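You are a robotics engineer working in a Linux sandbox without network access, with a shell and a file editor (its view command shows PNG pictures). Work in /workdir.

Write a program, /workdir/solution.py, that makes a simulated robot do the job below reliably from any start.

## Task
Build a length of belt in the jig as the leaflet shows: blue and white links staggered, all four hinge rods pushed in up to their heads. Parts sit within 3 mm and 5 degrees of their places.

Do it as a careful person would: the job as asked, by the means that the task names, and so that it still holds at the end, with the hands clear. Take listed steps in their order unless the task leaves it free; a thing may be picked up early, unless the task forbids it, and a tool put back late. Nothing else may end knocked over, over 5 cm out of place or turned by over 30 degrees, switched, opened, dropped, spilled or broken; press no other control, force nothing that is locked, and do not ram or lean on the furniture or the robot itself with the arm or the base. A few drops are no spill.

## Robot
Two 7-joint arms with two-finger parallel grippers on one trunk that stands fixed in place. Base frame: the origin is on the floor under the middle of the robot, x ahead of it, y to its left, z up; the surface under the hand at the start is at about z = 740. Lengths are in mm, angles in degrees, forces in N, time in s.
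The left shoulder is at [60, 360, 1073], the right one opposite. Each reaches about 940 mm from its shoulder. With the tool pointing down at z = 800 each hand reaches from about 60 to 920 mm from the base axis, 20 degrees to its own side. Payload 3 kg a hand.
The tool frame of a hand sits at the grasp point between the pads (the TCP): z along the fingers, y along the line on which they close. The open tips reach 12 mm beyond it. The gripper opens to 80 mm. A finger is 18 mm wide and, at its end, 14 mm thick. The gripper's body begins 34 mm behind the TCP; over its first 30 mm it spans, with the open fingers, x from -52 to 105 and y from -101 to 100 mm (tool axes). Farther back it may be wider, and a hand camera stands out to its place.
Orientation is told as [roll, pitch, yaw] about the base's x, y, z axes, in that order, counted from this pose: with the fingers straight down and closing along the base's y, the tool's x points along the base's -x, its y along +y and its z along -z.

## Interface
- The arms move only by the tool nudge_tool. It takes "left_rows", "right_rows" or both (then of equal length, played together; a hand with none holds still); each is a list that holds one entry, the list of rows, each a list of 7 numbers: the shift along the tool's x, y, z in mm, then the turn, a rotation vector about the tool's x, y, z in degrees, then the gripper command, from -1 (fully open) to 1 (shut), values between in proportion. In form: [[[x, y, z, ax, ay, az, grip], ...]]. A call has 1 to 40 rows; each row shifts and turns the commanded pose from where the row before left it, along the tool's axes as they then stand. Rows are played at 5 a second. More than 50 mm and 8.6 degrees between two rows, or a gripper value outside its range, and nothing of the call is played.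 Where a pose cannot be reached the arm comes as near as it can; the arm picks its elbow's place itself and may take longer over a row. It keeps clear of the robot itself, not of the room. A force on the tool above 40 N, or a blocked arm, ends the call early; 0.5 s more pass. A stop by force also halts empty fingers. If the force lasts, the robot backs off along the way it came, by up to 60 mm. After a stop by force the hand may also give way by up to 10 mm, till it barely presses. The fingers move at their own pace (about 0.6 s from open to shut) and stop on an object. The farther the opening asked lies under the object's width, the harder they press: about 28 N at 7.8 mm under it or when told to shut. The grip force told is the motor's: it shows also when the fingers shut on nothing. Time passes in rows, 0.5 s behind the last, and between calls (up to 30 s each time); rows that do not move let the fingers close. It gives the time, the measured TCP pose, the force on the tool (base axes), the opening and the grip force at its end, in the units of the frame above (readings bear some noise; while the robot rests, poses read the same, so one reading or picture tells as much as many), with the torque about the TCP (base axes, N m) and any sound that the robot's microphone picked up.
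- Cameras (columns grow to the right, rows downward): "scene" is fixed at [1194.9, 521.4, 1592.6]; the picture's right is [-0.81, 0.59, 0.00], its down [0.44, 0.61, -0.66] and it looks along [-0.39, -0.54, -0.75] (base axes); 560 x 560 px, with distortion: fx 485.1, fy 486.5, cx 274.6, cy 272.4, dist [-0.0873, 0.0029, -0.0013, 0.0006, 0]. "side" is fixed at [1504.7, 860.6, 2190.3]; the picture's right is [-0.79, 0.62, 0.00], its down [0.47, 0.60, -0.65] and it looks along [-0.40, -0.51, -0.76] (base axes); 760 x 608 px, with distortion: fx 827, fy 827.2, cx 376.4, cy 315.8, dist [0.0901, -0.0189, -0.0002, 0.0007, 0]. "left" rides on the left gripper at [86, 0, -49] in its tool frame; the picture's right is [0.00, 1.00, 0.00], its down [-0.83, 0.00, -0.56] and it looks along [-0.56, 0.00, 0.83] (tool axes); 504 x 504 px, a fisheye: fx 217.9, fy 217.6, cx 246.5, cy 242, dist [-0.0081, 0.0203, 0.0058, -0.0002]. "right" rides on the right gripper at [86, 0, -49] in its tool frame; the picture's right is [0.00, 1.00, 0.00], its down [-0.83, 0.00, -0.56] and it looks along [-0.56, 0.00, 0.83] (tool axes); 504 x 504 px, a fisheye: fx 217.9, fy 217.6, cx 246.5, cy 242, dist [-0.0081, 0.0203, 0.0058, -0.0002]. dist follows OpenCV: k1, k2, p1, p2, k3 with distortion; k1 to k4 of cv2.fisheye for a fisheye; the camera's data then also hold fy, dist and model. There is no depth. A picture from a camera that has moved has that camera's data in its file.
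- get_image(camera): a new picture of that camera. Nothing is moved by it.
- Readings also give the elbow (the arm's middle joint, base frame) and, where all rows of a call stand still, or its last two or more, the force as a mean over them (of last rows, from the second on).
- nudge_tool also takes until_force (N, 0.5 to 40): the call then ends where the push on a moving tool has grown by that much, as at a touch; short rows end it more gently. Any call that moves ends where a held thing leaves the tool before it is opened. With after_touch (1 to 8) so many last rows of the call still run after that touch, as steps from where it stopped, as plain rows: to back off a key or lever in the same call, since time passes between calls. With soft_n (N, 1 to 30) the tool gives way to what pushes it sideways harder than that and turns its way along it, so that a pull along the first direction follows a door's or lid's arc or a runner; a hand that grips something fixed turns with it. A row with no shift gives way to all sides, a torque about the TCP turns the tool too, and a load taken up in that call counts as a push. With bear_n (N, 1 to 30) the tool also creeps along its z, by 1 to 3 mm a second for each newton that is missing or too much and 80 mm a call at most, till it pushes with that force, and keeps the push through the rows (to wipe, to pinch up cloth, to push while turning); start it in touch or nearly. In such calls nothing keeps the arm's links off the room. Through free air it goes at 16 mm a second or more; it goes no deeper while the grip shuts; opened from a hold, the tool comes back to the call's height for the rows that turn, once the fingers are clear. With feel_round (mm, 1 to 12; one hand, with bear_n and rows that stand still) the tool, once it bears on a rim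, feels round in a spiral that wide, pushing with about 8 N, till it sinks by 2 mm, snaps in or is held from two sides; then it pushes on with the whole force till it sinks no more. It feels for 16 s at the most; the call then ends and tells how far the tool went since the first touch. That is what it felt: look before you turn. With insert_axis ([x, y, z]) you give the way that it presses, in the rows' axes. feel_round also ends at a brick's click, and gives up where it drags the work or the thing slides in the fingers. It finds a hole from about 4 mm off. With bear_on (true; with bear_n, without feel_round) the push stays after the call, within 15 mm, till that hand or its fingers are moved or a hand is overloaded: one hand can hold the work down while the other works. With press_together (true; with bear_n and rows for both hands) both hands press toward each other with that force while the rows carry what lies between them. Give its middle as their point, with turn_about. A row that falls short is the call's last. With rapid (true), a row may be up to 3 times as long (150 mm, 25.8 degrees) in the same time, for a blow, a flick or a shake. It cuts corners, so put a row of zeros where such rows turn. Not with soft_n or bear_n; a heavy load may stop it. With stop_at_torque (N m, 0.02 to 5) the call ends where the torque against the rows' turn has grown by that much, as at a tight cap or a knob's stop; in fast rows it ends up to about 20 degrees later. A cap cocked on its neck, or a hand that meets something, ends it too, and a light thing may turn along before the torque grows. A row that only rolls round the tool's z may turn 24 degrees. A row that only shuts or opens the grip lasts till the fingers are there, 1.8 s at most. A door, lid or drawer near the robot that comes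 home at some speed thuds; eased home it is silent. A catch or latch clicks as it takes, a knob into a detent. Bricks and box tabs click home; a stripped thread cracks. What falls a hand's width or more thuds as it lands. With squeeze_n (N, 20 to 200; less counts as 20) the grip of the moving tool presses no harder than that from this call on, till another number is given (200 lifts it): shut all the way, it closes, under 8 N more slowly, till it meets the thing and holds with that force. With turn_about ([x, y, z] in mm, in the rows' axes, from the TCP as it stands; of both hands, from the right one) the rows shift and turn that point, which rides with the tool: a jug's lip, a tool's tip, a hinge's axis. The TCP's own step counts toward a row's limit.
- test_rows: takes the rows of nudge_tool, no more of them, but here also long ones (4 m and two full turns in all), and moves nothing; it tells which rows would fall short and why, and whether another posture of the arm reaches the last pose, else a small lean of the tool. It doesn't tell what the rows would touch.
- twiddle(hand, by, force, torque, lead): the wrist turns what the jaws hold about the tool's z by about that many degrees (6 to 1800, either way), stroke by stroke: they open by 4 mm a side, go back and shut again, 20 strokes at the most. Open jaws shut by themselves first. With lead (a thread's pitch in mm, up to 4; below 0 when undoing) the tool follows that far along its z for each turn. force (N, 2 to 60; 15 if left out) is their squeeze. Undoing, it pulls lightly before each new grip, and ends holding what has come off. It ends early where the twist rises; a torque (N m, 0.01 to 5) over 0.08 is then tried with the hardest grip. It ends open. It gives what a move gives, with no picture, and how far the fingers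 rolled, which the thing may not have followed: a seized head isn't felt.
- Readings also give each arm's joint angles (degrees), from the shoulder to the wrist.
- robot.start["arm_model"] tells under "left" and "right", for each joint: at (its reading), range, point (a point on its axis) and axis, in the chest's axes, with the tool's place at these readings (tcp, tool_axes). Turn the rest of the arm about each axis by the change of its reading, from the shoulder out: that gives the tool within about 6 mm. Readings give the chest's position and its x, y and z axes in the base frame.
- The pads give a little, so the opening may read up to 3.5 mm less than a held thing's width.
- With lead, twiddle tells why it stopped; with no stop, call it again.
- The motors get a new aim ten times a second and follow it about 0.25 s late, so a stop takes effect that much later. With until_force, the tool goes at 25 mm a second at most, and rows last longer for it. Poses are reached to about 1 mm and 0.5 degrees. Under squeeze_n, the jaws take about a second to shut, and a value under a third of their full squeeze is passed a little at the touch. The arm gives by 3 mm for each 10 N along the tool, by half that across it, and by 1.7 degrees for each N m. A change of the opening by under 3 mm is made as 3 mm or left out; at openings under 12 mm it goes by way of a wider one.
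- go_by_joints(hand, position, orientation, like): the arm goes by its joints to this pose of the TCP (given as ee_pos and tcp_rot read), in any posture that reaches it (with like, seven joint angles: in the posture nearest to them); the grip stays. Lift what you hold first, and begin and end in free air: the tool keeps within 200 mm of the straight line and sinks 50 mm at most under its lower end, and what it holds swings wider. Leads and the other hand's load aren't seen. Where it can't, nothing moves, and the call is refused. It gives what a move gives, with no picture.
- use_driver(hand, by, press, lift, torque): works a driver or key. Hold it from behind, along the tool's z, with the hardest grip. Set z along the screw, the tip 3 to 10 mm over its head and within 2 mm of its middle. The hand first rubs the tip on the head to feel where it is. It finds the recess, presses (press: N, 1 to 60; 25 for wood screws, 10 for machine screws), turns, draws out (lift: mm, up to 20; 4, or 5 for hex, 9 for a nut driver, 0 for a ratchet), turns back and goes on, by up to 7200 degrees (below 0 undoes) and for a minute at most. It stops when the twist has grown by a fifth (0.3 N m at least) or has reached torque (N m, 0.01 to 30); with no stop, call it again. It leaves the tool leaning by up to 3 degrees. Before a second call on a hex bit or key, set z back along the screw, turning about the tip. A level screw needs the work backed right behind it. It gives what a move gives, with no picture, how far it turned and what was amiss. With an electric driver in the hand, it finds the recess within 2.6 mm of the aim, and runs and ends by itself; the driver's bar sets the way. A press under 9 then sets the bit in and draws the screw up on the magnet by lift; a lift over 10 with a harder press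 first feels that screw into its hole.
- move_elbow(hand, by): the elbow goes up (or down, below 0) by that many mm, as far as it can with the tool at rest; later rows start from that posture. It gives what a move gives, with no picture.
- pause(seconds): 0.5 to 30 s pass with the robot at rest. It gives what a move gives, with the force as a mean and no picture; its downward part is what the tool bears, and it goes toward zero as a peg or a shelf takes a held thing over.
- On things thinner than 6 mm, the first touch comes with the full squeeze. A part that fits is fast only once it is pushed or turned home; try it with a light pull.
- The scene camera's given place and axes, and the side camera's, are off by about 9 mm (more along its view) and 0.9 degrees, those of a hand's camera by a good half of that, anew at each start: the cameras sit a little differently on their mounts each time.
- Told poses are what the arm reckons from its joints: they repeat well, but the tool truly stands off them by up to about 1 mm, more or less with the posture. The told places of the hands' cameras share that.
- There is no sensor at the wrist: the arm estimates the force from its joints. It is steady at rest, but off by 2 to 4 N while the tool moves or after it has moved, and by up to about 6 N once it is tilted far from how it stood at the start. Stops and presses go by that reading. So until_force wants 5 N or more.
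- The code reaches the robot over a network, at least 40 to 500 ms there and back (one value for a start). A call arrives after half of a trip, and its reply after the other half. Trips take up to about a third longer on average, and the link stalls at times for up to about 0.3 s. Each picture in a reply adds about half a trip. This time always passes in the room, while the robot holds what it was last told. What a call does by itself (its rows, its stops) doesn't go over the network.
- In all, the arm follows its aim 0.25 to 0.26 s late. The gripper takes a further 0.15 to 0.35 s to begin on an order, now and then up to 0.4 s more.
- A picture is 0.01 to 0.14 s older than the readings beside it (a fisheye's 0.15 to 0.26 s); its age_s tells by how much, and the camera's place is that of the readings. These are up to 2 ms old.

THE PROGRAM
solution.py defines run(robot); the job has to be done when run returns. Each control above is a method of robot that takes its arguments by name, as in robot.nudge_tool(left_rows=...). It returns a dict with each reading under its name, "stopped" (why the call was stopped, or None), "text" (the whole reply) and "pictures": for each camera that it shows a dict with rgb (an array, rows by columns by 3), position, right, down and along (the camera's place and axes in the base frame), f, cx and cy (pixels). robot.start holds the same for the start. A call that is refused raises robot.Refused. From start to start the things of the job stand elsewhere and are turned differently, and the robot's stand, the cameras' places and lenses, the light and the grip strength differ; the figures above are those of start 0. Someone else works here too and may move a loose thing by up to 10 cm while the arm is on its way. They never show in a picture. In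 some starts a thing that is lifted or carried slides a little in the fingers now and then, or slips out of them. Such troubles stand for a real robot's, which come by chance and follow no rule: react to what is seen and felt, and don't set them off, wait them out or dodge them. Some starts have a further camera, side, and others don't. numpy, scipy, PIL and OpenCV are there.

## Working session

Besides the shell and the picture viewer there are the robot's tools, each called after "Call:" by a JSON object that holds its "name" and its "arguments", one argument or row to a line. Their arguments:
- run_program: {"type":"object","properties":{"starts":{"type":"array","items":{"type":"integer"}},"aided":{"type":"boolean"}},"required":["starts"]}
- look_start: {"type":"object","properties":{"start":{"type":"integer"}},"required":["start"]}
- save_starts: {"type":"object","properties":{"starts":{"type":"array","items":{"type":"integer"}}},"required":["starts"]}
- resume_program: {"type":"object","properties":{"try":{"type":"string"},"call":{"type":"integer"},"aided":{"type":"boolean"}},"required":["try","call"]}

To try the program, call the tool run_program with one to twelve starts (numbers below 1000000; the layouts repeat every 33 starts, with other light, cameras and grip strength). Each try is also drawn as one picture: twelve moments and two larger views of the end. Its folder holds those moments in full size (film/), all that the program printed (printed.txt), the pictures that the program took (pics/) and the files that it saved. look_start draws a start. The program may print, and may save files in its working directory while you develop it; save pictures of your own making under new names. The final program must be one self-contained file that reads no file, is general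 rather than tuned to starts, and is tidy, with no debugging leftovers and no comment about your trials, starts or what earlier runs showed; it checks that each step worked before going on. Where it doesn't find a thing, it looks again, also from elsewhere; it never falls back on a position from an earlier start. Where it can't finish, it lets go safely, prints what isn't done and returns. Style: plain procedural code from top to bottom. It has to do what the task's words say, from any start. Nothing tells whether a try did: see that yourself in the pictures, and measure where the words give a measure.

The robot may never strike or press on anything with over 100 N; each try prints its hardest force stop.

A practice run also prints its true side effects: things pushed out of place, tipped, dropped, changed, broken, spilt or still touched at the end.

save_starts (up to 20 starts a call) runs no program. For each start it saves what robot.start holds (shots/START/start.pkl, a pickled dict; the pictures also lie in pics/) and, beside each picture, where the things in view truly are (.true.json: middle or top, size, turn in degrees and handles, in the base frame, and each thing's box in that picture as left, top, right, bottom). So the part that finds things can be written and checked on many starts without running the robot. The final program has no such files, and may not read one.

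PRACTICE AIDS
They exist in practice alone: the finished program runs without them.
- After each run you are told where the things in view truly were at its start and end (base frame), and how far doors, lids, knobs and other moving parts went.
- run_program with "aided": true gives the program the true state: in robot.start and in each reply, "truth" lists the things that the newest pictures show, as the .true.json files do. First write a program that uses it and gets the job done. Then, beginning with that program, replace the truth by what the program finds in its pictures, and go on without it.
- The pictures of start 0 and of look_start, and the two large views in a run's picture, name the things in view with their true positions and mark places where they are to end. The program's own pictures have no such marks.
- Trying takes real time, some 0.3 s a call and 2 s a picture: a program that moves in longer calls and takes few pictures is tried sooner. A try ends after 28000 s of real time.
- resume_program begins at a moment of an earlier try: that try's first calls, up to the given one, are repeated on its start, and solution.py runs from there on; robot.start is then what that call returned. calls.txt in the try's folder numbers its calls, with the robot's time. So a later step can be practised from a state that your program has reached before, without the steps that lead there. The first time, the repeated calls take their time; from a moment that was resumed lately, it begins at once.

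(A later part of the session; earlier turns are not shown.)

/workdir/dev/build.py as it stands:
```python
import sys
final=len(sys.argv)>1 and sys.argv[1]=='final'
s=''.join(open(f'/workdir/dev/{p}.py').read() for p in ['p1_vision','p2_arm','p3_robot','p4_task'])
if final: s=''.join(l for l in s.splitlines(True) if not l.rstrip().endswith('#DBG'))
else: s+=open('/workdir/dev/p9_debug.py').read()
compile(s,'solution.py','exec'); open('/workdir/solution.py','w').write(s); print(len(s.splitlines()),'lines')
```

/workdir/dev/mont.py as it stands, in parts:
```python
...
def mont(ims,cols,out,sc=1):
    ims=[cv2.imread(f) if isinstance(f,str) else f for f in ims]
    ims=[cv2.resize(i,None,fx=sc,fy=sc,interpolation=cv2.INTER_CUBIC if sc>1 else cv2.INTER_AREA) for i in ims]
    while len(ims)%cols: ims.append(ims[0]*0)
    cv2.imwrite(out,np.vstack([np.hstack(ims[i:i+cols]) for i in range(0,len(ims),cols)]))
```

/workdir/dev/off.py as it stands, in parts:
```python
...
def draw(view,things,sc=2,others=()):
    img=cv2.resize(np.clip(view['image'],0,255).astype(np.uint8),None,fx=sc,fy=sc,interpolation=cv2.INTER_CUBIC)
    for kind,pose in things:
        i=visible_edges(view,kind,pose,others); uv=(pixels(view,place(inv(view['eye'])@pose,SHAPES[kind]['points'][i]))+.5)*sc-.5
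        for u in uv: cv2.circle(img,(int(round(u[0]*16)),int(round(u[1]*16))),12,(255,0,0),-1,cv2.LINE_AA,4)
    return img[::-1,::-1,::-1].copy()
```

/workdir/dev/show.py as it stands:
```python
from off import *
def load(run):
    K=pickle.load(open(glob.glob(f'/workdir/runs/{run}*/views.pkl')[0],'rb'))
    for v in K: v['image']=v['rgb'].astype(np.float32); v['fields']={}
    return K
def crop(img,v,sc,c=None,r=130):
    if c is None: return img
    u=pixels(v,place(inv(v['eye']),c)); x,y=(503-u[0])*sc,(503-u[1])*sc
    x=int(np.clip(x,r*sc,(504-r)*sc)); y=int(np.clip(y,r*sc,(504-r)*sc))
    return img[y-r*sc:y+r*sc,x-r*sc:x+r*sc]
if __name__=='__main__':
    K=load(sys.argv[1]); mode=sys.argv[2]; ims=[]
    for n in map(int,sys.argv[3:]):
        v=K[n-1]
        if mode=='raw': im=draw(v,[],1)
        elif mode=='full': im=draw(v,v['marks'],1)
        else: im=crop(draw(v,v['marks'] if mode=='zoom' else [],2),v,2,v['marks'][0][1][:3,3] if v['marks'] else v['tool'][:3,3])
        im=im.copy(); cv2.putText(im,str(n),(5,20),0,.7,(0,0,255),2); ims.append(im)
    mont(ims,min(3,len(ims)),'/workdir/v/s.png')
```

Call:
{"name": "run_program", "arguments": {
  "starts": [73,82,69,93,85,81,96,76]
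}}

```text
start 73: the program crashed; ended at 625 s after 401 calls; force stops 0; side effects: none; picture: runs/012_start73/film.png
truly, at the start (base frame, mm): long belt link middle [865.0, -240.0, 754.0], turned -107.0 degrees; short belt link middle [741.0, -291.0, 754.0], turned -109.0 degrees; long belt link middle [646.0, -221.0, 754.0], turned -101.0 degrees; short belt link middle [872.0, -5.0, 754.0], turned -101.0 degrees; long belt link middle [461.0, -341.0, 754.0], turned -120.0 degrees; short belt link middle [701.0, -459.0, 754.0], turned -59.0 degrees; long belt link middle [640.0, 144.0, 754.0], turned 101.0 degrees; short belt link middle [380.0, 259.0, 754.0], turned -41.0 degrees; hinge rod middle [731.0, 342.0, 759.0], turned 117.0 degrees; hinge rod middle [701.0, 327.0, 759.0], turned 117.0 degrees; hinge rod middle [670.0, 312.0, 759.0], turned 117.0 degrees; hinge rod middle [640.0, 296.0, 759.0], turned 117.0 degrees; rod rest middle [688.0, 314.0, 750.0], turned 117.0 degrees; belt leaflet middle [393.0, -30.0, 873.0], turned 107.0 degrees
truly, at the end (base frame, mm): long belt link middle [603.0, -5.0, 784.0], turned 90.0 degrees; short belt link middle [680.0, -80.0, 784.0], turned -90.0 degrees; long belt link middle [717.0, -56.0, 784.0], turned -90.0 degrees; short belt link middle [641.0, 20.0, 784.0], turned 91.0 degrees; long belt link middle [641.0, -55.0, 784.0], turned -90.0 degrees; short belt link middle [716.0, 19.0, 784.0], turned -88.0 degrees; long belt link middle [679.0, -6.0, 784.0], turned 91.0 degrees; short belt link middle [604.0, -81.0, 784.0], turned 90.0 degrees; hinge rod middle [731.0, 342.0, 759.0], turned 117.0 degrees; hinge rod middle [701.0, 327.0, 759.0], turned 117.0 degrees; hinge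 rod middle [698.0, -23.0, 776.0], turned 91.0 degrees; hinge rod middle [640.0, 296.0, 759.0], turned 117.0 degrees; rod rest middle [688.0, 314.0, 750.0], turned 117.0 degrees; belt leaflet middle [393.0, -30.0, 873.0], turned 107.0 degrees
real time 756 cpu 60
Traceback (most recent call last):
  File "solution.py", line 1513, in run
    inner_run(Spy(robot))
    ~~~~~~~~~^^^^^^^^^^^^
  File "solution.py", line 1457, in run
    build_belt(cell)
    ~~~~~~~~~~^^^^^^
  File "solution.py", line 1438, in build_belt
    push_rod(cell, y, 12 + 6 * pushes[y])
    ~~~~~~~~^^^^^^^^^^^^^^^^^^^^^^^^^^^^^
  File "solution.py", line 1416, in push_rod
    if not measure_rod(cell, hand, y):
           ~~~~~~~~~~~^^^^^^^^^^^^^^^
  File "solution.py", line 1366, in measure_rod
    poses = [hinge @ flat(gap, 0, 0) for gap in range(-4, ROD_TIP - 15, 3)]
                                                ~~~~~^^^^^^^^^^^^^^^^^^^^^
TypeError: 'float' object cannot be interpreted as an integer

start 82: the program crashed; ended at 570 s after 372 calls; force stops 0; side effects: none; picture: runs/012_start82/film.png
truly, at the start (base frame, mm): long belt link middle [801.0, -169.0, 754.0], turned 92.0 degrees; short belt link middle [875.0, -377.0, 754.0], turned 64.0 degrees; long belt link middle [504.0, -307.0, 754.0], turned -77.0 degrees; short belt link middle [800.0, -289.0, 754.0], turned -95.0 degrees; long belt link middle [654.0, -152.0, 754.0], turned 2.0 degrees; short belt link middle [876.0, -43.0, 754.0], turned -94.0 degrees; long belt link middle [549.0, 432.0, 754.0], turned -98.0 degrees; short belt link middle [767.0, 181.0, 754.0], turned 105.0 degrees; hinge rod middle [873.0, 374.0, 759.0], turned 93.0 degrees; hinge rod middle [839.0, 372.0, 759.0],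 turned 93.0 degrees; hinge rod middle [805.0, 370.0, 759.0], turned 93.0 degrees; hinge rod middle [771.0, 368.0, 759.0], turned 93.0 degrees; belt leaflet middle [425.0, 10.0, 873.0], turned 83.0 degrees; rod rest middle [822.0, 365.0, 750.0], turned 93.0 degrees
truly, at the end (base frame, mm): long belt link middle [691.0, -6.0, 784.0], turned 90.0 degrees; short belt link middle [653.0, -30.0, 784.0], turned 90.0 degrees; long belt link middle [654.0, 45.0, 784.0], turned -90.0 degrees; short belt link middle [691.0, 69.0, 784.0], turned -90.0 degrees; long belt link middle [729.0, 44.0, 784.0], turned 91.0 degrees; short belt link middle [730.0, -31.0, 784.0], turned 90.0 degrees; long belt link middle [768.0, -6.0, 784.0], turned -90.0 degrees; short belt link middle [767.0, 69.0, 784.0], turned 92.0 degrees; hinge rod middle [873.0, 374.0, 759.0], turned 93.0 degrees; hinge rod middle [839.0, 372.0, 759.0], turned 93.0 degrees; hinge rod middle [805.0, 370.0, 759.0], turned 93.0 degrees; hinge rod middle [748.0, 27.0, 776.0], turned 91.0 degrees; rod rest middle [822.0, 365.0, 750.0], turned 93.0 degrees; belt leaflet middle [425.0, 10.0, 873.0], turned 83.0 degrees
real time 697 cpu 43
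Traceback (most recent call last):
  File "solution.py", line 1513, in run
    inner_run(Spy(robot))
    ~~~~~~~~~^^^^^^^^^^^^
  File "solution.py", line 1457, in run
    build_belt(cell)
    ~~~~~~~~~~^^^^^^
  File "solution.py", line 1438, in build_belt
    push_rod(cell, y, 12 + 6 * pushes[y])
    ~~~~~~~~^^^^^^^^^^^^^^^^^^^^^^^^^^^^^
  File "solution.py", line 1416, in push_rod
    if not measure_rod(cell, hand, y):
           ~~~~~~~~~~~^^^^^^^^^^^^^^^
  File "solution.py", line 1366, in measure_rod
    poses = [hinge @ flat(gap, 0, 0) for gap in range(-4, ROD_TIP - 15, 3)]
                                                ~~~~~^^^^^^^^^^^^^^^^^^^^^
TypeError: 'float' object cannot be interpreted as an integer

start 69: the program crashed; ended at 1855 s after 1140 calls; force stops 0; side effects: none; picture: runs/012_start69/film.png
truly, at the start (base frame, mm): long belt link middle [504.0, -264.0, 754.0], turned -157.0 degrees; short belt link middle [654.0, -370.0, 754.0], turned 177.0 degrees; long belt link middle [830.0, 102.0, 754.0], turned -29.0 degrees; short belt link middle [776.0, -272.0, 754.0], turned -155.0 degrees; long belt link middle [532.0, -33.0, 754.0], turned 94.0 degrees; short belt link middle [653.0, -125.0, 754.0], turned -68.0 degrees; long belt link middle [615.0, 224.0, 754.0], turned -2.0 degrees; short belt link middle [816.0, -53.0, 754.0], turned 10.0 degrees; hinge rod middle [847.0, 298.0, 759.0], turned 65.0 degrees; hinge rod middle [816.0, 312.0, 759.0], turned 65.0 degrees; hinge rod middle [785.0, 326.0, 759.0], turned 65.0 degrees; hinge rod middle [754.0, 341.0, 759.0], turned 65.0 degrees; belt leaflet middle [372.0, 31.0, 873.0], turned 93.0 degrees; rod rest middle [798.0, 314.0, 750.0], turned 65.0 degrees
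truly, at the end (base frame, mm): long belt link middle [603.0, 45.0, 784.0], turned -90.0 degrees; short belt link middle [680.0, -31.0, 784.0], turned 90.0 degrees; long belt link middle [641.0, -6.0, 784.0], turned -90.0 degrees; short belt link middle [641.0, 69.0, 784.0], turned -90.0 degrees; long belt link middle [679.0, 44.0, 784.0], turned 91.0 degrees; short belt link middle [717.0, 69.0, 784.0], turned -88.0 degrees; long belt link middle [717.0, -6.0, 784.0], turned 90.0 degrees; short belt link middle [603.0, -30.0, 784.0], turned -90.0 degrees; hinge rod middle [847.0, 298.0, 759.0], turned 65.0 degrees; hinge rod middle [816.0, 312.0, 759.0], turned 65.0 degrees; hinge rod middle [785.0, 326.0, 759.0], turned 65.0 degrees; hinge rod middle [698.0, 27.0, 776.0], turned 91.0 degrees; rod rest middle [798.0, 314.0, 750.0], turned 65.0 degrees; belt leaflet middle [372.0, 31.0, 873.0], turned 93.0 degrees
real time 1670 cpu 301
Traceback (most recent call last):
  File "solution.py", line 1513, in run
    inner_run(Spy(robot))
    ~~~~~~~~~^^^^^^^^^^^^
  File "solution.py", line 1457, in run
    build_belt(cell)
    ~~~~~~~~~~^^^^^^
  File "solution.py", line 1438, in build_belt
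    push_rod(cell, y, 12 + 6 * pushes[y])
    ~~~~~~~~^^^^^^^^^^^^^^^^^^^^^^^^^^^^^
  File "solution.py", line 1416, in push_rod
    if not measure_rod(cell, hand, y):
           ~~~~~~~~~~~^^^^^^^^^^^^^^^
  File "solution.py", line 1366, in measure_rod
    poses = [hinge @ flat(gap, 0, 0) for gap in range(-4, ROD_TIP - 15, 3)]
                                                ~~~~~^^^^^^^^^^^^^^^^^^^^^
TypeError: 'float' object cannot be interpreted as an integer

start 93: the program crashed; ended at 557 s after 338 calls; force stops 0; side effects: none; picture: runs/012_start93/film.png
truly, at the start (base frame, mm): long belt link middle [544.0, 135.0, 754.0], turned 23.0 degrees; short belt link middle [463.0, 326.0, 754.0], turned 100.0 degrees; long belt link middle [722.0, 486.0, 754.0], turned -35.0 degrees; short belt link middle [555.0, 250.0, 754.0], turned -148.0 degrees; long belt link middle [835.0, 334.0, 754.0], turned 9.0 degrees; short belt link middle [847.0, 473.0, 754.0], turned 9.0 degrees; long belt link middle [638.0, -56.0, 754.0], turned 47.0 degrees; short belt link middle [888.0, 59.0, 754.0], turned 24.0 degrees; hinge rod middle [528.0, -238.0, 759.0], turned -77.0 degrees; hinge rod middle [561.0, -231.0, 759.0], turned -77.0 degrees; hinge rod middle [594.0, -223.0, 759.0], turned -77.0 degrees; hinge rod middle [628.0, -216.0, 759.0], turned -77.0 degrees; rod rest middle [576.0, -221.0, 750.0], turned -77.0 degrees
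truly, at the end (base frame, mm): long belt link middle [683.0, 156.0, 784.0], turned -90.0 degrees; short belt link middle [759.0, 80.0, 784.0], turned 89.0 degrees; long belt link middle [759.0, 155.0, 784.0], turned -90.0 degrees; short belt link middle [721.0, 181.0, 784.0], turned 90.0 degrees; long belt link middle [797.0, 105.0, 784.0], turned 90.0 degrees; short belt link middle [797.0, 181.0, 784.0], turned -90.0 degrees; long belt link middle [721.0, 106.0, 784.0], turned -90.0 degrees; short belt link middle [683.0, 81.0, 784.0], turned 92.0 degrees; hinge rod middle [702.0, 123.0, 776.0], turned -89.0 degrees; hinge rod middle [561.0, -231.0, 759.0], turned -77.0 degrees; hinge rod middle [594.0, -223.0, 759.0], turned -77.0 degrees; hinge rod middle [628.0, -216.0, 759.0], turned -77.0 degrees; rod rest middle [576.0, -221.0, 750.0], turned -77.0 degrees; belt leaflet middle [1048.0, 133.0, 873.0], turned -88.0 degrees
real time 672 cpu 41
Traceback (most recent call last):
  File "solution.py", line 1513, in run
    inner_run(Spy(robot))
    ~~~~~~~~~^^^^^^^^^^^^
  File "solution.py", line 1457, in run
    build_belt(cell)
    ~~~~~~~~~~^^^^^^
  File "solution.py", line 1438, in build_belt
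    push_rod(cell, y, 12 + 6 * pushes[y])
    ~~~~~~~~^^^^^^^^^^^^^^^^^^^^^^^^^^^^^
  File "solution.py", line 1416, in push_rod
    if not measure_rod(cell, hand, y):
           ~~~~~~~~~~~^^^^^^^^^^^^^^^
  File "solution.py", line 1366, in measure_rod
    poses = [hinge @ flat(gap, 0, 0) for gap in range(-4, ROD_TIP - 15, 3)]
                                                ~~~~~^^^^^^^^^^^^^^^^^^^^^
TypeError: 'float' object cannot be interpreted as an integer

start 85: the program crashed; ended at 626 s after 395 calls; force stops 0; side effects: none; picture: runs/012_start85/film.png
truly, at the start (base frame, mm): long belt link middle [739.0, 337.0, 754.0], turned -62.0 degrees; short belt link middle [605.0, 174.0, 754.0], turned -2.0 degrees; long belt link middle [538.0, 22.0, 754.0], turned 176.0 degrees; short belt link middle [584.0, 340.0, 754.0], turned 70.0 degrees; long belt link middle [727.0, 116.0, 754.0], turned -151.0 degrees; short belt link middle [805.0, 217.0, 754.0], turned 45.0 degrees; long belt link middle [574.0, -110.0, 754.0], turned 94.0 degrees; short belt link middle [882.0, -485.0, 754.0], turned 64.0 degrees; hinge rod middle [527.0, -363.0, 759.0], turned -113.0 degrees; hinge rod middle [559.0, -377.0, 759.0], turned -113.0 degrees; hinge rod middle [590.0, -390.0, 759.0], turned -113.0 degrees; hinge rod middle [621.0, -403.0, 759.0], turned -113.0 degrees; rod rest middle [577.0, -377.0, 750.0], turned -113.0 degrees; belt leaflet middle [994.0, -121.0, 873.0], turned -103.0 degrees
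truly, at the end (base frame, mm): long belt link middle [797.0, -95.0, 784.0], turned -90.0 degrees; short belt link middle [684.0, -119.0, 784.0], turned 92.0 degrees; long belt link middle [683.0, -44.0, 784.0], turned -90.0 degrees; short belt link middle [720.0, -19.0, 784.0], turned -90.0 degrees; long belt link middle [759.0, -45.0, 784.0], turned -90.0 degrees; short belt link middle [797.0, -21.0, 784.0], turned -90.0 degrees; long belt link middle [721.0, -94.0, 784.0], turned 90.0 degrees; short belt link middle [759.0, -120.0, 784.0], turned 90.0 degrees; hinge rod middle [527.0, -363.0, 759.0], turned -113.0 degrees; hinge rod middle [559.0, -377.0, 759.0], turned -113.0 degrees; hinge rod middle [702.0, -77.0, 776.0], turned -89.0 degrees; hinge rod middle [621.0, -403.0, 759.0], turned -113.0 degrees; rod rest middle [577.0, -377.0, 750.0], turned -113.0 degrees; belt leaflet middle [994.0, -121.0, 873.0], turned -103.0 degrees
real time 738 cpu 51
Traceback (most recent call last):
  File "solution.py", line 1513, in run
    inner_run(Spy(robot))
    ~~~~~~~~~^^^^^^^^^^^^
  File "solution.py", line 1457, in run
    build_belt(cell)
    ~~~~~~~~~~^^^^^^
  File "solution.py", line 1438, in build_belt
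    push_rod(cell, y, 12 + 6 * pushes[y])
    ~~~~~~~~^^^^^^^^^^^^^^^^^^^^^^^^^^^^^
  File "solution.py", line 1416, in push_rod
    if not measure_rod(cell, hand, y):
           ~~~~~~~~~~~^^^^^^^^^^^^^^^
  File "solution.py", line 1366, in measure_rod
    poses = [hinge @ flat(gap, 0, 0) for gap in range(-4, ROD_TIP - 15, 3)]
                                                ~~~~~^^^^^^^^^^^^^^^^^^^^^
TypeError: 'float' object cannot be interpreted as an integer

start 81: the program crashed; ended at 464 s after 337 calls; force stops 0; side effects: none; picture: runs/012_start81/film.png
truly, at the start (base frame, mm): long belt link middle [600.0, 360.0, 754.0], turned -47.0 degrees; short belt link middle [826.0, 306.0, 754.0], turned 115.0 degrees; long belt link middle [571.0, 115.0, 754.0], turned -44.0 degrees; short belt link middle [638.0, 262.0, 754.0], turned 99.0 degrees; long belt link middle [380.0, 23.0, 754.0], turned 178.0 degrees; short belt link middle [412.0, 121.0, 754.0], turned 70.0 degrees; long belt link middle [414.0, -118.0, 754.0], turned 55.0 degrees; short belt link middle [655.0, -307.0, 754.0], turned 148.0 degrees; hinge rod middle [389.0, -342.0, 759.0], turned -76.0 degrees; hinge rod middle [422.0, -334.0, 759.0], turned -76.0 degrees; hinge rod middle [455.0, -325.0, 759.0], turned -76.0 degrees; hinge rod middle [488.0, -317.0, 759.0], turned -76.0 degrees; rod rest middle [438.0, -324.0, 750.0], turned -76.0 degrees; belt leaflet middle [847.0, 19.0, 873.0], turned -104.0 degrees
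truly, at the end (base frame, mm): long belt link middle [610.0, 6.0, 784.0], turned -90.0 degrees; short belt link middle [648.0, 30.0, 784.0], turned 90.0 degrees; long belt link middle [534.0, 6.0, 784.0], turned -90.0 degrees; short belt link middle [572.0, 31.0, 784.0], turned 90.0 degrees; long belt link middle [648.0, -45.0, 784.0], turned -90.0 degrees; short belt link middle [534.0, -69.0, 784.0], turned 91.0 degrees; long belt link middle [573.0, -44.0, 784.0], turned 90.0 degrees; short belt link middle [610.0, -69.0, 784.0], turned 90.0 degrees; hinge rod middle [389.0, -342.0, 759.0], turned -76.0 degrees; hinge rod middle [422.0, -334.0, 759.0], turned -76.0 degrees; hinge rod middle [553.0, -27.0, 776.0], turned -90.0 degrees; hinge rod middle [488.0, -317.0, 759.0], turned -76.0 degrees; rod rest middle [438.0, -324.0, 750.0], turned -76.0 degrees; belt leaflet middle [847.0, 19.0, 873.0], turned -104.0 degrees
real time 608 cpu 45
Traceback (most recent call last):
  File "solution.py", line 1513, in run
    inner_run(Spy(robot))
    ~~~~~~~~~^^^^^^^^^^^^
  File "solution.py", line 1457, in run
    build_belt(cell)
    ~~~~~~~~~~^^^^^^
  File "solution.py", line 1438, in build_belt
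    push_rod(cell, y, 12 + 6 * pushes[y])
    ~~~~~~~~^^^^^^^^^^^^^^^^^^^^^^^^^^^^^
  File "solution.py", line 1416, in push_rod
    if not measure_rod(cell, hand, y):
           ~~~~~~~~~~~^^^^^^^^^^^^^^^
  File "solution.py", line 1366, in measure_rod
    poses = [hinge @ flat(gap, 0, 0) for gap in range(-4, ROD_TIP - 15, 3)]
                                                ~~~~~^^^^^^^^^^^^^^^^^^^^^
TypeError: 'float' object cannot be interpreted as an integer

start 96: the program crashed; ended at 535 s after 354 calls; force stops 0; side effects: none; picture: runs/012_start96/film.png
truly, at the start (base frame, mm): long belt link middle [557.0, 199.0, 754.0], turned 179.0 degrees; short belt link middle [795.0, 260.0, 754.0], turned -135.0 degrees; long belt link middle [913.0, 224.0, 754.0], turned -161.0 degrees; short belt link middle [717.0, 370.0, 754.0], turned -143.0 degrees; long belt link middle [516.0, 20.0, 754.0], turned 50.0 degrees; short belt link middle [594.0, 384.0, 754.0], turned 141.0 degrees; long belt link middle [705.0, -247.0, 754.0], turned 81.0 degrees; short belt link middle [574.0, -162.0, 754.0], turned -8.0 degrees; hinge rod middle [492.0, -332.0, 759.0], turned -63.0 degrees; hinge rod middle [523.0, -317.0, 759.0], turned -63.0 degrees; hinge rod middle [553.0, -302.0, 759.0], turned -63.0 degrees; hinge rod middle [583.0, -286.0, 759.0], turned -63.0 degrees; rod rest middle [535.0, -304.0, 750.0], turned -63.0 degrees
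truly, at the end (base frame, mm): long belt link middle [671.0, -44.0, 784.0], turned 90.0 degrees; short belt link middle [671.0, 31.0, 784.0], turned 90.0 degrees; long belt link middle [747.0, -45.0, 784.0], turned 90.0 degrees; short belt link middle [747.0, 29.0, 784.0], turned 90.0 degrees; long belt link middle [633.0, 6.0, 784.0], turned -90.0 degrees; short belt link middle [633.0, -69.0, 784.0], turned 91.0 degrees; long belt link middle [709.0, 5.0, 784.0], turned 90.0 degrees; short belt link middle [709.0, -70.0, 784.0], turned -90.0 degrees; hinge rod middle [652.0, -27.0, 776.0], turned -89.0 degrees; hinge rod middle [523.0, -317.0, 759.0], turned -63.0 degrees; hinge rod middle [553.0, -302.0, 759.0], turned -63.0 degrees; hinge rod middle [583.0, -286.0, 759.0], turned -63.0 degrees; rod rest middle [535.0, -304.0, 750.0], turned -63.0 degrees; belt leaflet middle [989.0, -179.0, 873.0], turned -97.0 degrees
real time 680 cpu 45
Traceback (most recent call last):
  File "solution.py", line 1513, in run
    inner_run(Spy(robot))
    ~~~~~~~~~^^^^^^^^^^^^
  File "solution.py", line 1457, in run
    build_belt(cell)
    ~~~~~~~~~~^^^^^^
  File "solution.py", line 1438, in build_belt
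    push_rod(cell, y, 12 + 6 * pushes[y])
    ~~~~~~~~^^^^^^^^^^^^^^^^^^^^^^^^^^^^^
  File "solution.py", line 1416, in push_rod
    if not measure_rod(cell, hand, y):
           ~~~~~~~~~~~^^^^^^^^^^^^^^^
  File "solution.py", line 1366, in measure_rod
    poses = [hinge @ flat(gap, 0, 0) for gap in range(-4, ROD_TIP - 15, 3)]
                                                ~~~~~^^^^^^^^^^^^^^^^^^^^^
TypeError: 'float' object cannot be interpreted as an integer

start 76: the program crashed; ended at 467 s after 321 calls; force stops 0; side effects: none; picture: runs/012_start76/film.png
truly, at the start (base frame, mm): long belt link middle [415.0, 127.0, 754.0], turned 45.0 degrees; short belt link middle [883.0, 333.0, 754.0], turned 0.0 degrees; long belt link middle [568.0, 222.0, 754.0], turned -90.0 degrees; short belt link middle [714.0, 408.0, 754.0], turned 75.0 degrees; long belt link middle [696.0, 245.0, 754.0], turned -149.0 degrees; short belt link middle [590.0, 331.0, 754.0], turned 114.0 degrees; long belt link middle [778.0, -382.0, 754.0], turned -169.0 degrees; short belt link middle [484.0, -105.0, 754.0], turned -147.0 degrees; hinge rod middle [476.0, -363.0, 759.0], turned -53.0 degrees; hinge rod middle [503.0, -342.0, 759.0], turned -53.0 degrees; hinge rod middle [530.0, -321.0, 759.0], turned -53.0 degrees; hinge rod middle [557.0, -301.0, 759.0], turned -53.0 degrees; rod rest middle [513.0, -327.0, 750.0], turned -53.0 degrees
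truly, at the end (base frame, mm): long belt link middle [582.0, 56.0, 784.0], turned 90.0 degrees; short belt link middle [697.0, 80.0, 784.0], turned 90.0 degrees; long belt link middle [621.0, 6.0, 784.0], turned -90.0 degrees; short belt link middle [659.0, -20.0, 784.0], turned -90.0 degrees; long belt link middle [659.0, 55.0, 784.0], turned 90.0 degrees; short belt link middle [583.0, -19.0, 784.0], turned 92.0 degrees; long belt link middle [697.0, 5.0, 784.0], turned -90.0 degrees; short belt link middle [620.0, 81.0, 784.0], turned 90.0 degrees; hinge rod middle [602.0, 23.0, 776.0], turned -89.0 degrees; hinge rod middle [503.0, -342.0, 759.0], turned -53.0 degrees; hinge rod middle [530.0, -321.0, 759.0], turned -53.0 degrees; hinge rod middle [557.0, -301.0, 759.0], turned -53.0 degrees; belt leaflet middle [872.0, -64.0, 873.0], turned -99.0 degrees; rod rest middle [513.0, -327.0, 750.0], turned -53.0 degrees
real time 591 cpu 42
Traceback (most recent call last):
  File "solution.py", line 1513, in run
    inner_run(Spy(robot))
    ~~~~~~~~~^^^^^^^^^^^^
  File "solution.py", line 1457, in run
    build_belt(cell)
    ~~~~~~~~~~^^^^^^
  File "solution.py", line 1438, in build_belt
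    push_rod(cell, y, 12 + 6 * pushes[y])
    ~~~~~~~~^^^^^^^^^^^^^^^^^^^^^^^^^^^^^
  File "solution.py", line 1416, in push_rod
    if not measure_rod(cell, hand, y):
           ~~~~~~~~~~~^^^^^^^^^^^^^^^
  File "solution.py", line 1366, in measure_rod
    poses = [hinge @ flat(gap, 0, 0) for gap in range(-4, ROD_TIP - 15, 3)]
                                                ~~~~~^^^^^^^^^^^^^^^^^^^^^
TypeError: 'float' object cannot be interpreted as an integer
```

```bash
cd /workdir/dev; sed -i 's/for gap in range(-4, ROD_TIP - 15, 3)\]/for gap in np.arange(-4, ROD_TIP - 15, 3)]/' p4_task.py; python3 build.py; cd ../runs; for r in 012_*; do echo "== $r"; grep -E "STOP|NOTE|REFUSED|LOST|MISSED|FIND|threading|pushed| tip " $r/log.txt | cut -c1-190 | head -14; done
```

```text
1517 lines
== 012_start69
116s c63 #11 r STOP stopped in row 6 (right hand): the force on the tool changed by as muc [532.0 -33.0 780.5] [532.2 -33.4 770.5] [-1.5, -2.1, 1.3]
116s c63 #11 r MISSED 43.90
130s c71 #12 r STOP stopped in row 6 (right hand): the force on the tool changed by as muc [531.7 -32.9 779.5] [532.2 -33.3 770.5] [-1.0, 0.0, 0.5]
130s c71 #12 r MISSED 43.90
144s c79 #13 r STOP stopped in row 6 (right hand): the force on the tool changed by as muc [532.3 -33.3 781.2] [532.2 -33.5 770.5] [-1.5, -1.0, 1.2]
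144s c79 #13 r MISSED 43.90
158s c87 #14 r STOP stopped in row 6 (right hand): the force on the tool changed by as muc [532.2 -32.8 781.2] [532.5 -33.5 770.5] [-0.1, -2.9, 1.0]
158s c87 #14 r MISSED 43.90
169s c93 #15 r FIND AGAIN blue [532.5 -33.5 740.0]
283s c164 #28 r STOP stopped in row 6 (right hand): the force on the tool changed by as muc [532.1 -33.3 781.0] [532.1 -33.4 770.5] [0.3, -0.6, -0.2]
283s c164 #28 r MISSED 44.10
299s c172 #29 r STOP stopped in row 6 (right hand): the force on the tool changed by as muc [532.1 -32.6 780.3] [532.3 -33.6 770.5] [-1.2, -0.5, -0.7]
299s c172 #29 r MISSED 43.90
314s c180 #30 r STOP stopped in row 6 (right hand): the force on the tool changed by as muc [532.0 -32.6 779.5] [532.2 -33.2 770.5] [0.2, -0.1, 2.0]
== 012_start73
104s c59 #11 l MISSED 38.50
388s c254 #37 l STOP stopped in row 11 (left hand): the force on the tool changed by as muc [641.2 19.1 799.0] [641.3 19.0 797.3] [0.2, 1.3, 2.1]
574s c370 #51 l tip [16.4 1.8 6.7]
578s c374 #52 l tip [-1.2 -1.6 -1.2]
581s c377 #53 l tip [1.3 -0.5 0.4]
598s c390 #53 l threading (0, 0) 134.00 135.16 [0.3, 0.2, 3.2]
607s c391 #53 l threading (0, 0) 19.84 21.61 [-0.3, 1.2, 1.6]
621s c398 #53 l pushed -2.30 [-0.9, 7.8, 1.6]
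== 012_start76
132s c79 #13 r STOP stopped in row 11 (right hand): the force on the tool changed by as mu [583.1 54.8 798.2] [583.9 54.3 797.3] [-0.3, 1.1, 2.0]
431s c303 #45 r tip [17.2 0.2 6.6]
435s c307 #46 r tip [-0.1 -0.2 -0.3]
441s c310 #46 r threading (0, 0) 134.00 135.02 [0.4, -0.3, 1.0]
450s c311 #46 r threading (0, 0) 19.72 21.62 [-1.0, -1.6, 1.1]
464s c318 #46 r pushed -1.88 [0.0, -10.0, 2.6]
== 012_start81
420s c310 #45 r tip [17.6 -1.5 5.6]
423s c313 #46 r tip [-0.9 -1.1 -0.9]
438s c326 #46 r threading (0, 0) 134.00 135.03 [-0.9, -0.6, -0.9]
447s c327 #46 r threading (0, 0) 19.70 22.09 [-0.9, -1.0, 0.1]
461s c334 #46 r pushed -2.24 [0.6, -9.4, -0.1]
== 012_start82
518s c341 #48 l tip [18.5 0.8 4.4]
526s c348 #49 l tip [-1.1 -0.5 0.5]
544s c361 #49 l threading (0, 0) 134.00 135.07 [0.7, 0.1, 0.3]
552s c362 #49 l threading (0, 0) 20.38 21.36 [0.6, 1.1, 1.8]
566s c369 #49 l pushed -2.23 [0.2, 9.2, 2.6]
== 012_start85
585s c374 #53 r tip [18.1 1.1 5.3]
588s c377 #54 r tip [0.1 0.0 1.2]
599s c384 #54 r threading (0, 0) 134.00 134.30 [-0.3, -1.8, -1.4]
608s c385 #54 r threading (0, 0) 20.23 20.97 [-0.1, -2.2, -1.1]
622s c392 #54 r pushed -2.25 [0.8, -8.0, -1.1]
== 012_start93
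516s c318 #47 r tip [18.4 -0.1 6.4]
523s c324 #48 r tip [-0.2 -0.1 0.0]
530s c327 #48 r threading (0, 0) 134.00 134.72 [-1.0, 0.2, -0.2]
538s c328 #48 r threading (0, 0) 20.19 21.33 [-0.3, -1.8, -0.5]
553s c335 #48 r pushed -1.42 [-0.8, -9.8, -0.1]
== 012_start96
303s c195 #29 r FIND AGAIN blue [705.7 -248.0 740.0]
497s c335 #49 r tip [17.5 -0.3 5.3]
500s c338 #50 r tip [0.4 -0.7 -1.2]
509s c343 #50 r threading (0, 0) 134.00 134.83 [1.6, -1.1, 0.8]
517s c344 #50 r threading (0, 0) 20.91 22.62 [2.6, -0.3, -0.6]
531s c351 #50 r pushed -2.06 [3.2, -5.5, 2.4]
```

```bash
cd /workdir/runs; sed -n '/PLAN 0/,/MISSED/p' 012_start69/log.txt | head -9 | cut -c1-230; echo; grep -E "PLAN|MISSED|gripped|set down" 012_start69/log.txt | cut -c1-140 | awk '{k=$5" "$6; if (k!=p) print; p=k}' | tail -22 | head -8; echo; sed -n '/PLAN 0/,/set down/p' 012_start73/log.txt | grep -v stride | head -18 | cut -c1-200; echo; grep -B4 -A6 "FIND AGAIN" 012_start96/log.txt | grep -v stride | cut -c1-200; cd ../dev; python3 - <<'E'
from show import *
ims=[]
for run,ns in (('012_start69',(11,)),('012_start73',(11,12)),('012_start96',(29,))):
    K=load(run)
    for n in ns:
        v=K[n-1]; ims.append(draw(v,v['marks'],1))
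mont(ims,4,'/workdir/v/s.png',.8)
E
```

```text
77s c52 #10 r PLAN 0 blue [531.7 -33.0 740.0] cost 234.83 [8.3 -24.1 37.4] 0.00 to [631.7 -231.9 740.0]
77s c52 #10 l travel [430.0 500.0 1070.0] -15.00 rows 26 top 1070.00 swing 0 lift 0 berth 16
102s c54 #10 l   stride 0 16 25 [-0.5 0.6 0.1] [3.4 -0.1 -3.5 -0.0 -0.6 0.1 0.4] 
104s c55 #10 l   stride 16 25 25 [-0.2 0.2 0.4] [-0.0 -0.1 -0.1 0.1 -0.0 -0.1 0.0] 
105s c56 #10 r travel [531.7 -33.0 815.5] 132.43 rows 24 top 1070.00 swing 0 lift 0 berth 16
109s c58 #10 r   stride 0 16 23 [0.2 0.5 -0.4] [-8.4 0.1 8.5 0.0 -1.1 -0.4 0.9] 
111s c59 #10 r   stride 16 23 23 [0.3 0.0 -0.5] [-2.2 0.2 2.3 -0.1 -2.0 -0.3 1.2] 
112s c61 #11 r close blue [532.2 -33.4 740.0] 94.02 moved 0.65 0.80 aslant [0.1 0.2 -0.3] [-0.4 0.0 0.1] 0.81
114s c62 #11 r settled 0 [-0.1 0.1 -0.2] [-0.3 0.0 0.1] aim [0.0 0.0 0.0]

1388s c823 #141 r MISSED 43.90
1391s c825 #141 r PLAN 0 blue [532.5 -33.6 740.0] cost 112.98 [10.0 0.0 0.0] 0.00 to [575.9 -147.7 740.0]
1406s c832 #142 r gripped 5.20 37.40 [-0.8, -1.0, 7.1]
1415s c839 #143 r set down blue [576.3 -147.4 740.0] [-167.6 83.7 -30.0]
1419s c841 #143 l PLAN 0 blue [615.9 224.1 740.0] cost 13.24 [0.0 0.0 0.0] 0.00 to [717.3 -5.1 770.0]
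1440s c853 #144 l gripped 5.20 38.50 [-0.4, 0.4, 0.7]
1470s c876 #147 l PLAN 1 white [651.9 -124.1 740.0] cost 16.68 [0.0 0.0 0.0] 0.00 to [717.4 69.9 770.0]
1482s c883 #148 l gripped 5.20 37.00 [0.2, 0.0, 1.0]

73s c52 #10 l PLAN 0 white [872.3 -5.4 740.0] cost 249.30 [-26.2 37.4 66.5] 12.00 to [771.7 166.2 740.0]
73s c52 #10 l travel [874.7 6.4 815.7] 148.70 rows 12 top 871.00 swing 25 lift 0 berth 16
98s c56 #11 l close white [871.9 -5.8 740.0] 79.13 moved 0.64 0.73 aslant [0.0 -0.2 1.5] [0.2 -0.0 0.0] 0.74
100s c57 #11 l settled 0 [-0.0 0.2 -0.0] [-0.1 0.0 -0.2] aim [0.0 0.0 -0.0]
102s c58 #11 l down 0.93 [-0.1 0.4 -0.8]
104s c59 #11 l MISSED 38.50
108s c61 #11 l PLAN 0 white [871.9 -5.8 740.0] cost 240.15 [-26.2 37.4 66.5] 12.00 to [799.7 138.3 740.0]
108s c61 #11 l travel [874.1 6.0 815.7] 149.13 rows 2 top 815.71 swing 25 lift 0 berth 16
114s c65 #12 l close white [877.3 3.5 740.0] 86.97 moved 10.78 0.79 aslant [-0.2 -0.2 1.5] [0.1 0.4 0.2] 0.80
114s c65 #12 l PLAN 0 white [877.3 3.5 740.0] cost 230.35 [-20.6 39.6 52.3] 12.00 to [771.7 138.2 740.0]
114s c65 #12 l travel [877.9 15.5 815.7] 141.97 rows 2 top 815.72 swing 25 lift 0 berth 16
121s c69 #13 l close white [877.4 3.4 740.0] 86.95 moved 0.10 0.75 aslant [-0.1 -0.2 1.7] [0.2 -0.3 -0.0] 0.75
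123s c70 #13 l settled 0 [-0.2 -0.1 0.5] [-0.1 -0.0 -0.0] aim [-0.0 -0.0 0.0]
125s c71 #13 l down 0.44 [-0.2 0.1 0.4]
127s c72 #13 l gripped 5.00 31.30 [2.1, 1.3, 3.2]
127s c72 #13 l travel [763.3 129.7 806.7] -135.00 rows 15 top 806.71 swing 0 lift 0 berth 16
136s c78 #14 l in hand white [-10.6 -0.0 0.4] [-0.2 0.6 0.7] 0.42 0.87
138s c79 #14 l settled 0 [-0.2 0.2 -0.2] [-0.1 0.1 0.1] aim [0.0 0.0 0.0]

297s c190 #28 r travel [705.7 -248.0 812.8] 81.09 rows 20 top 1070.00 swing 0 lift 0 berth 16
303s c195 #29 r close blue [733.4 -232.5 740.0] 72.77 moved 31.75 0.10 aslant [0.9 -0.5 -1.2] [-1.1 -0.1 -0.0] 0.11
303s c195 #29 r FIND AGAIN blue [705.7 -248.0 740.0]
303s c195 #29 r travel [681.5 -276.7 881.0] 49.84 rows 5 top 881.00 swing 0 lift 0 berth 16
308s c199 #30  found blue [777.7 -189.6 740.0] 85.92 0.69
308s c199 #30 r PLAN 4 blue [777.7 -189.6 740.0] cost 16.19 [0.0 0.0 0.0] 0.00 to [709.4 4.9 770.0]
308s c199 #30 r travel [777.7 -189.6 812.8] 85.92 rows 8 top 881.00 swing 0 lift 0 berth 16
```

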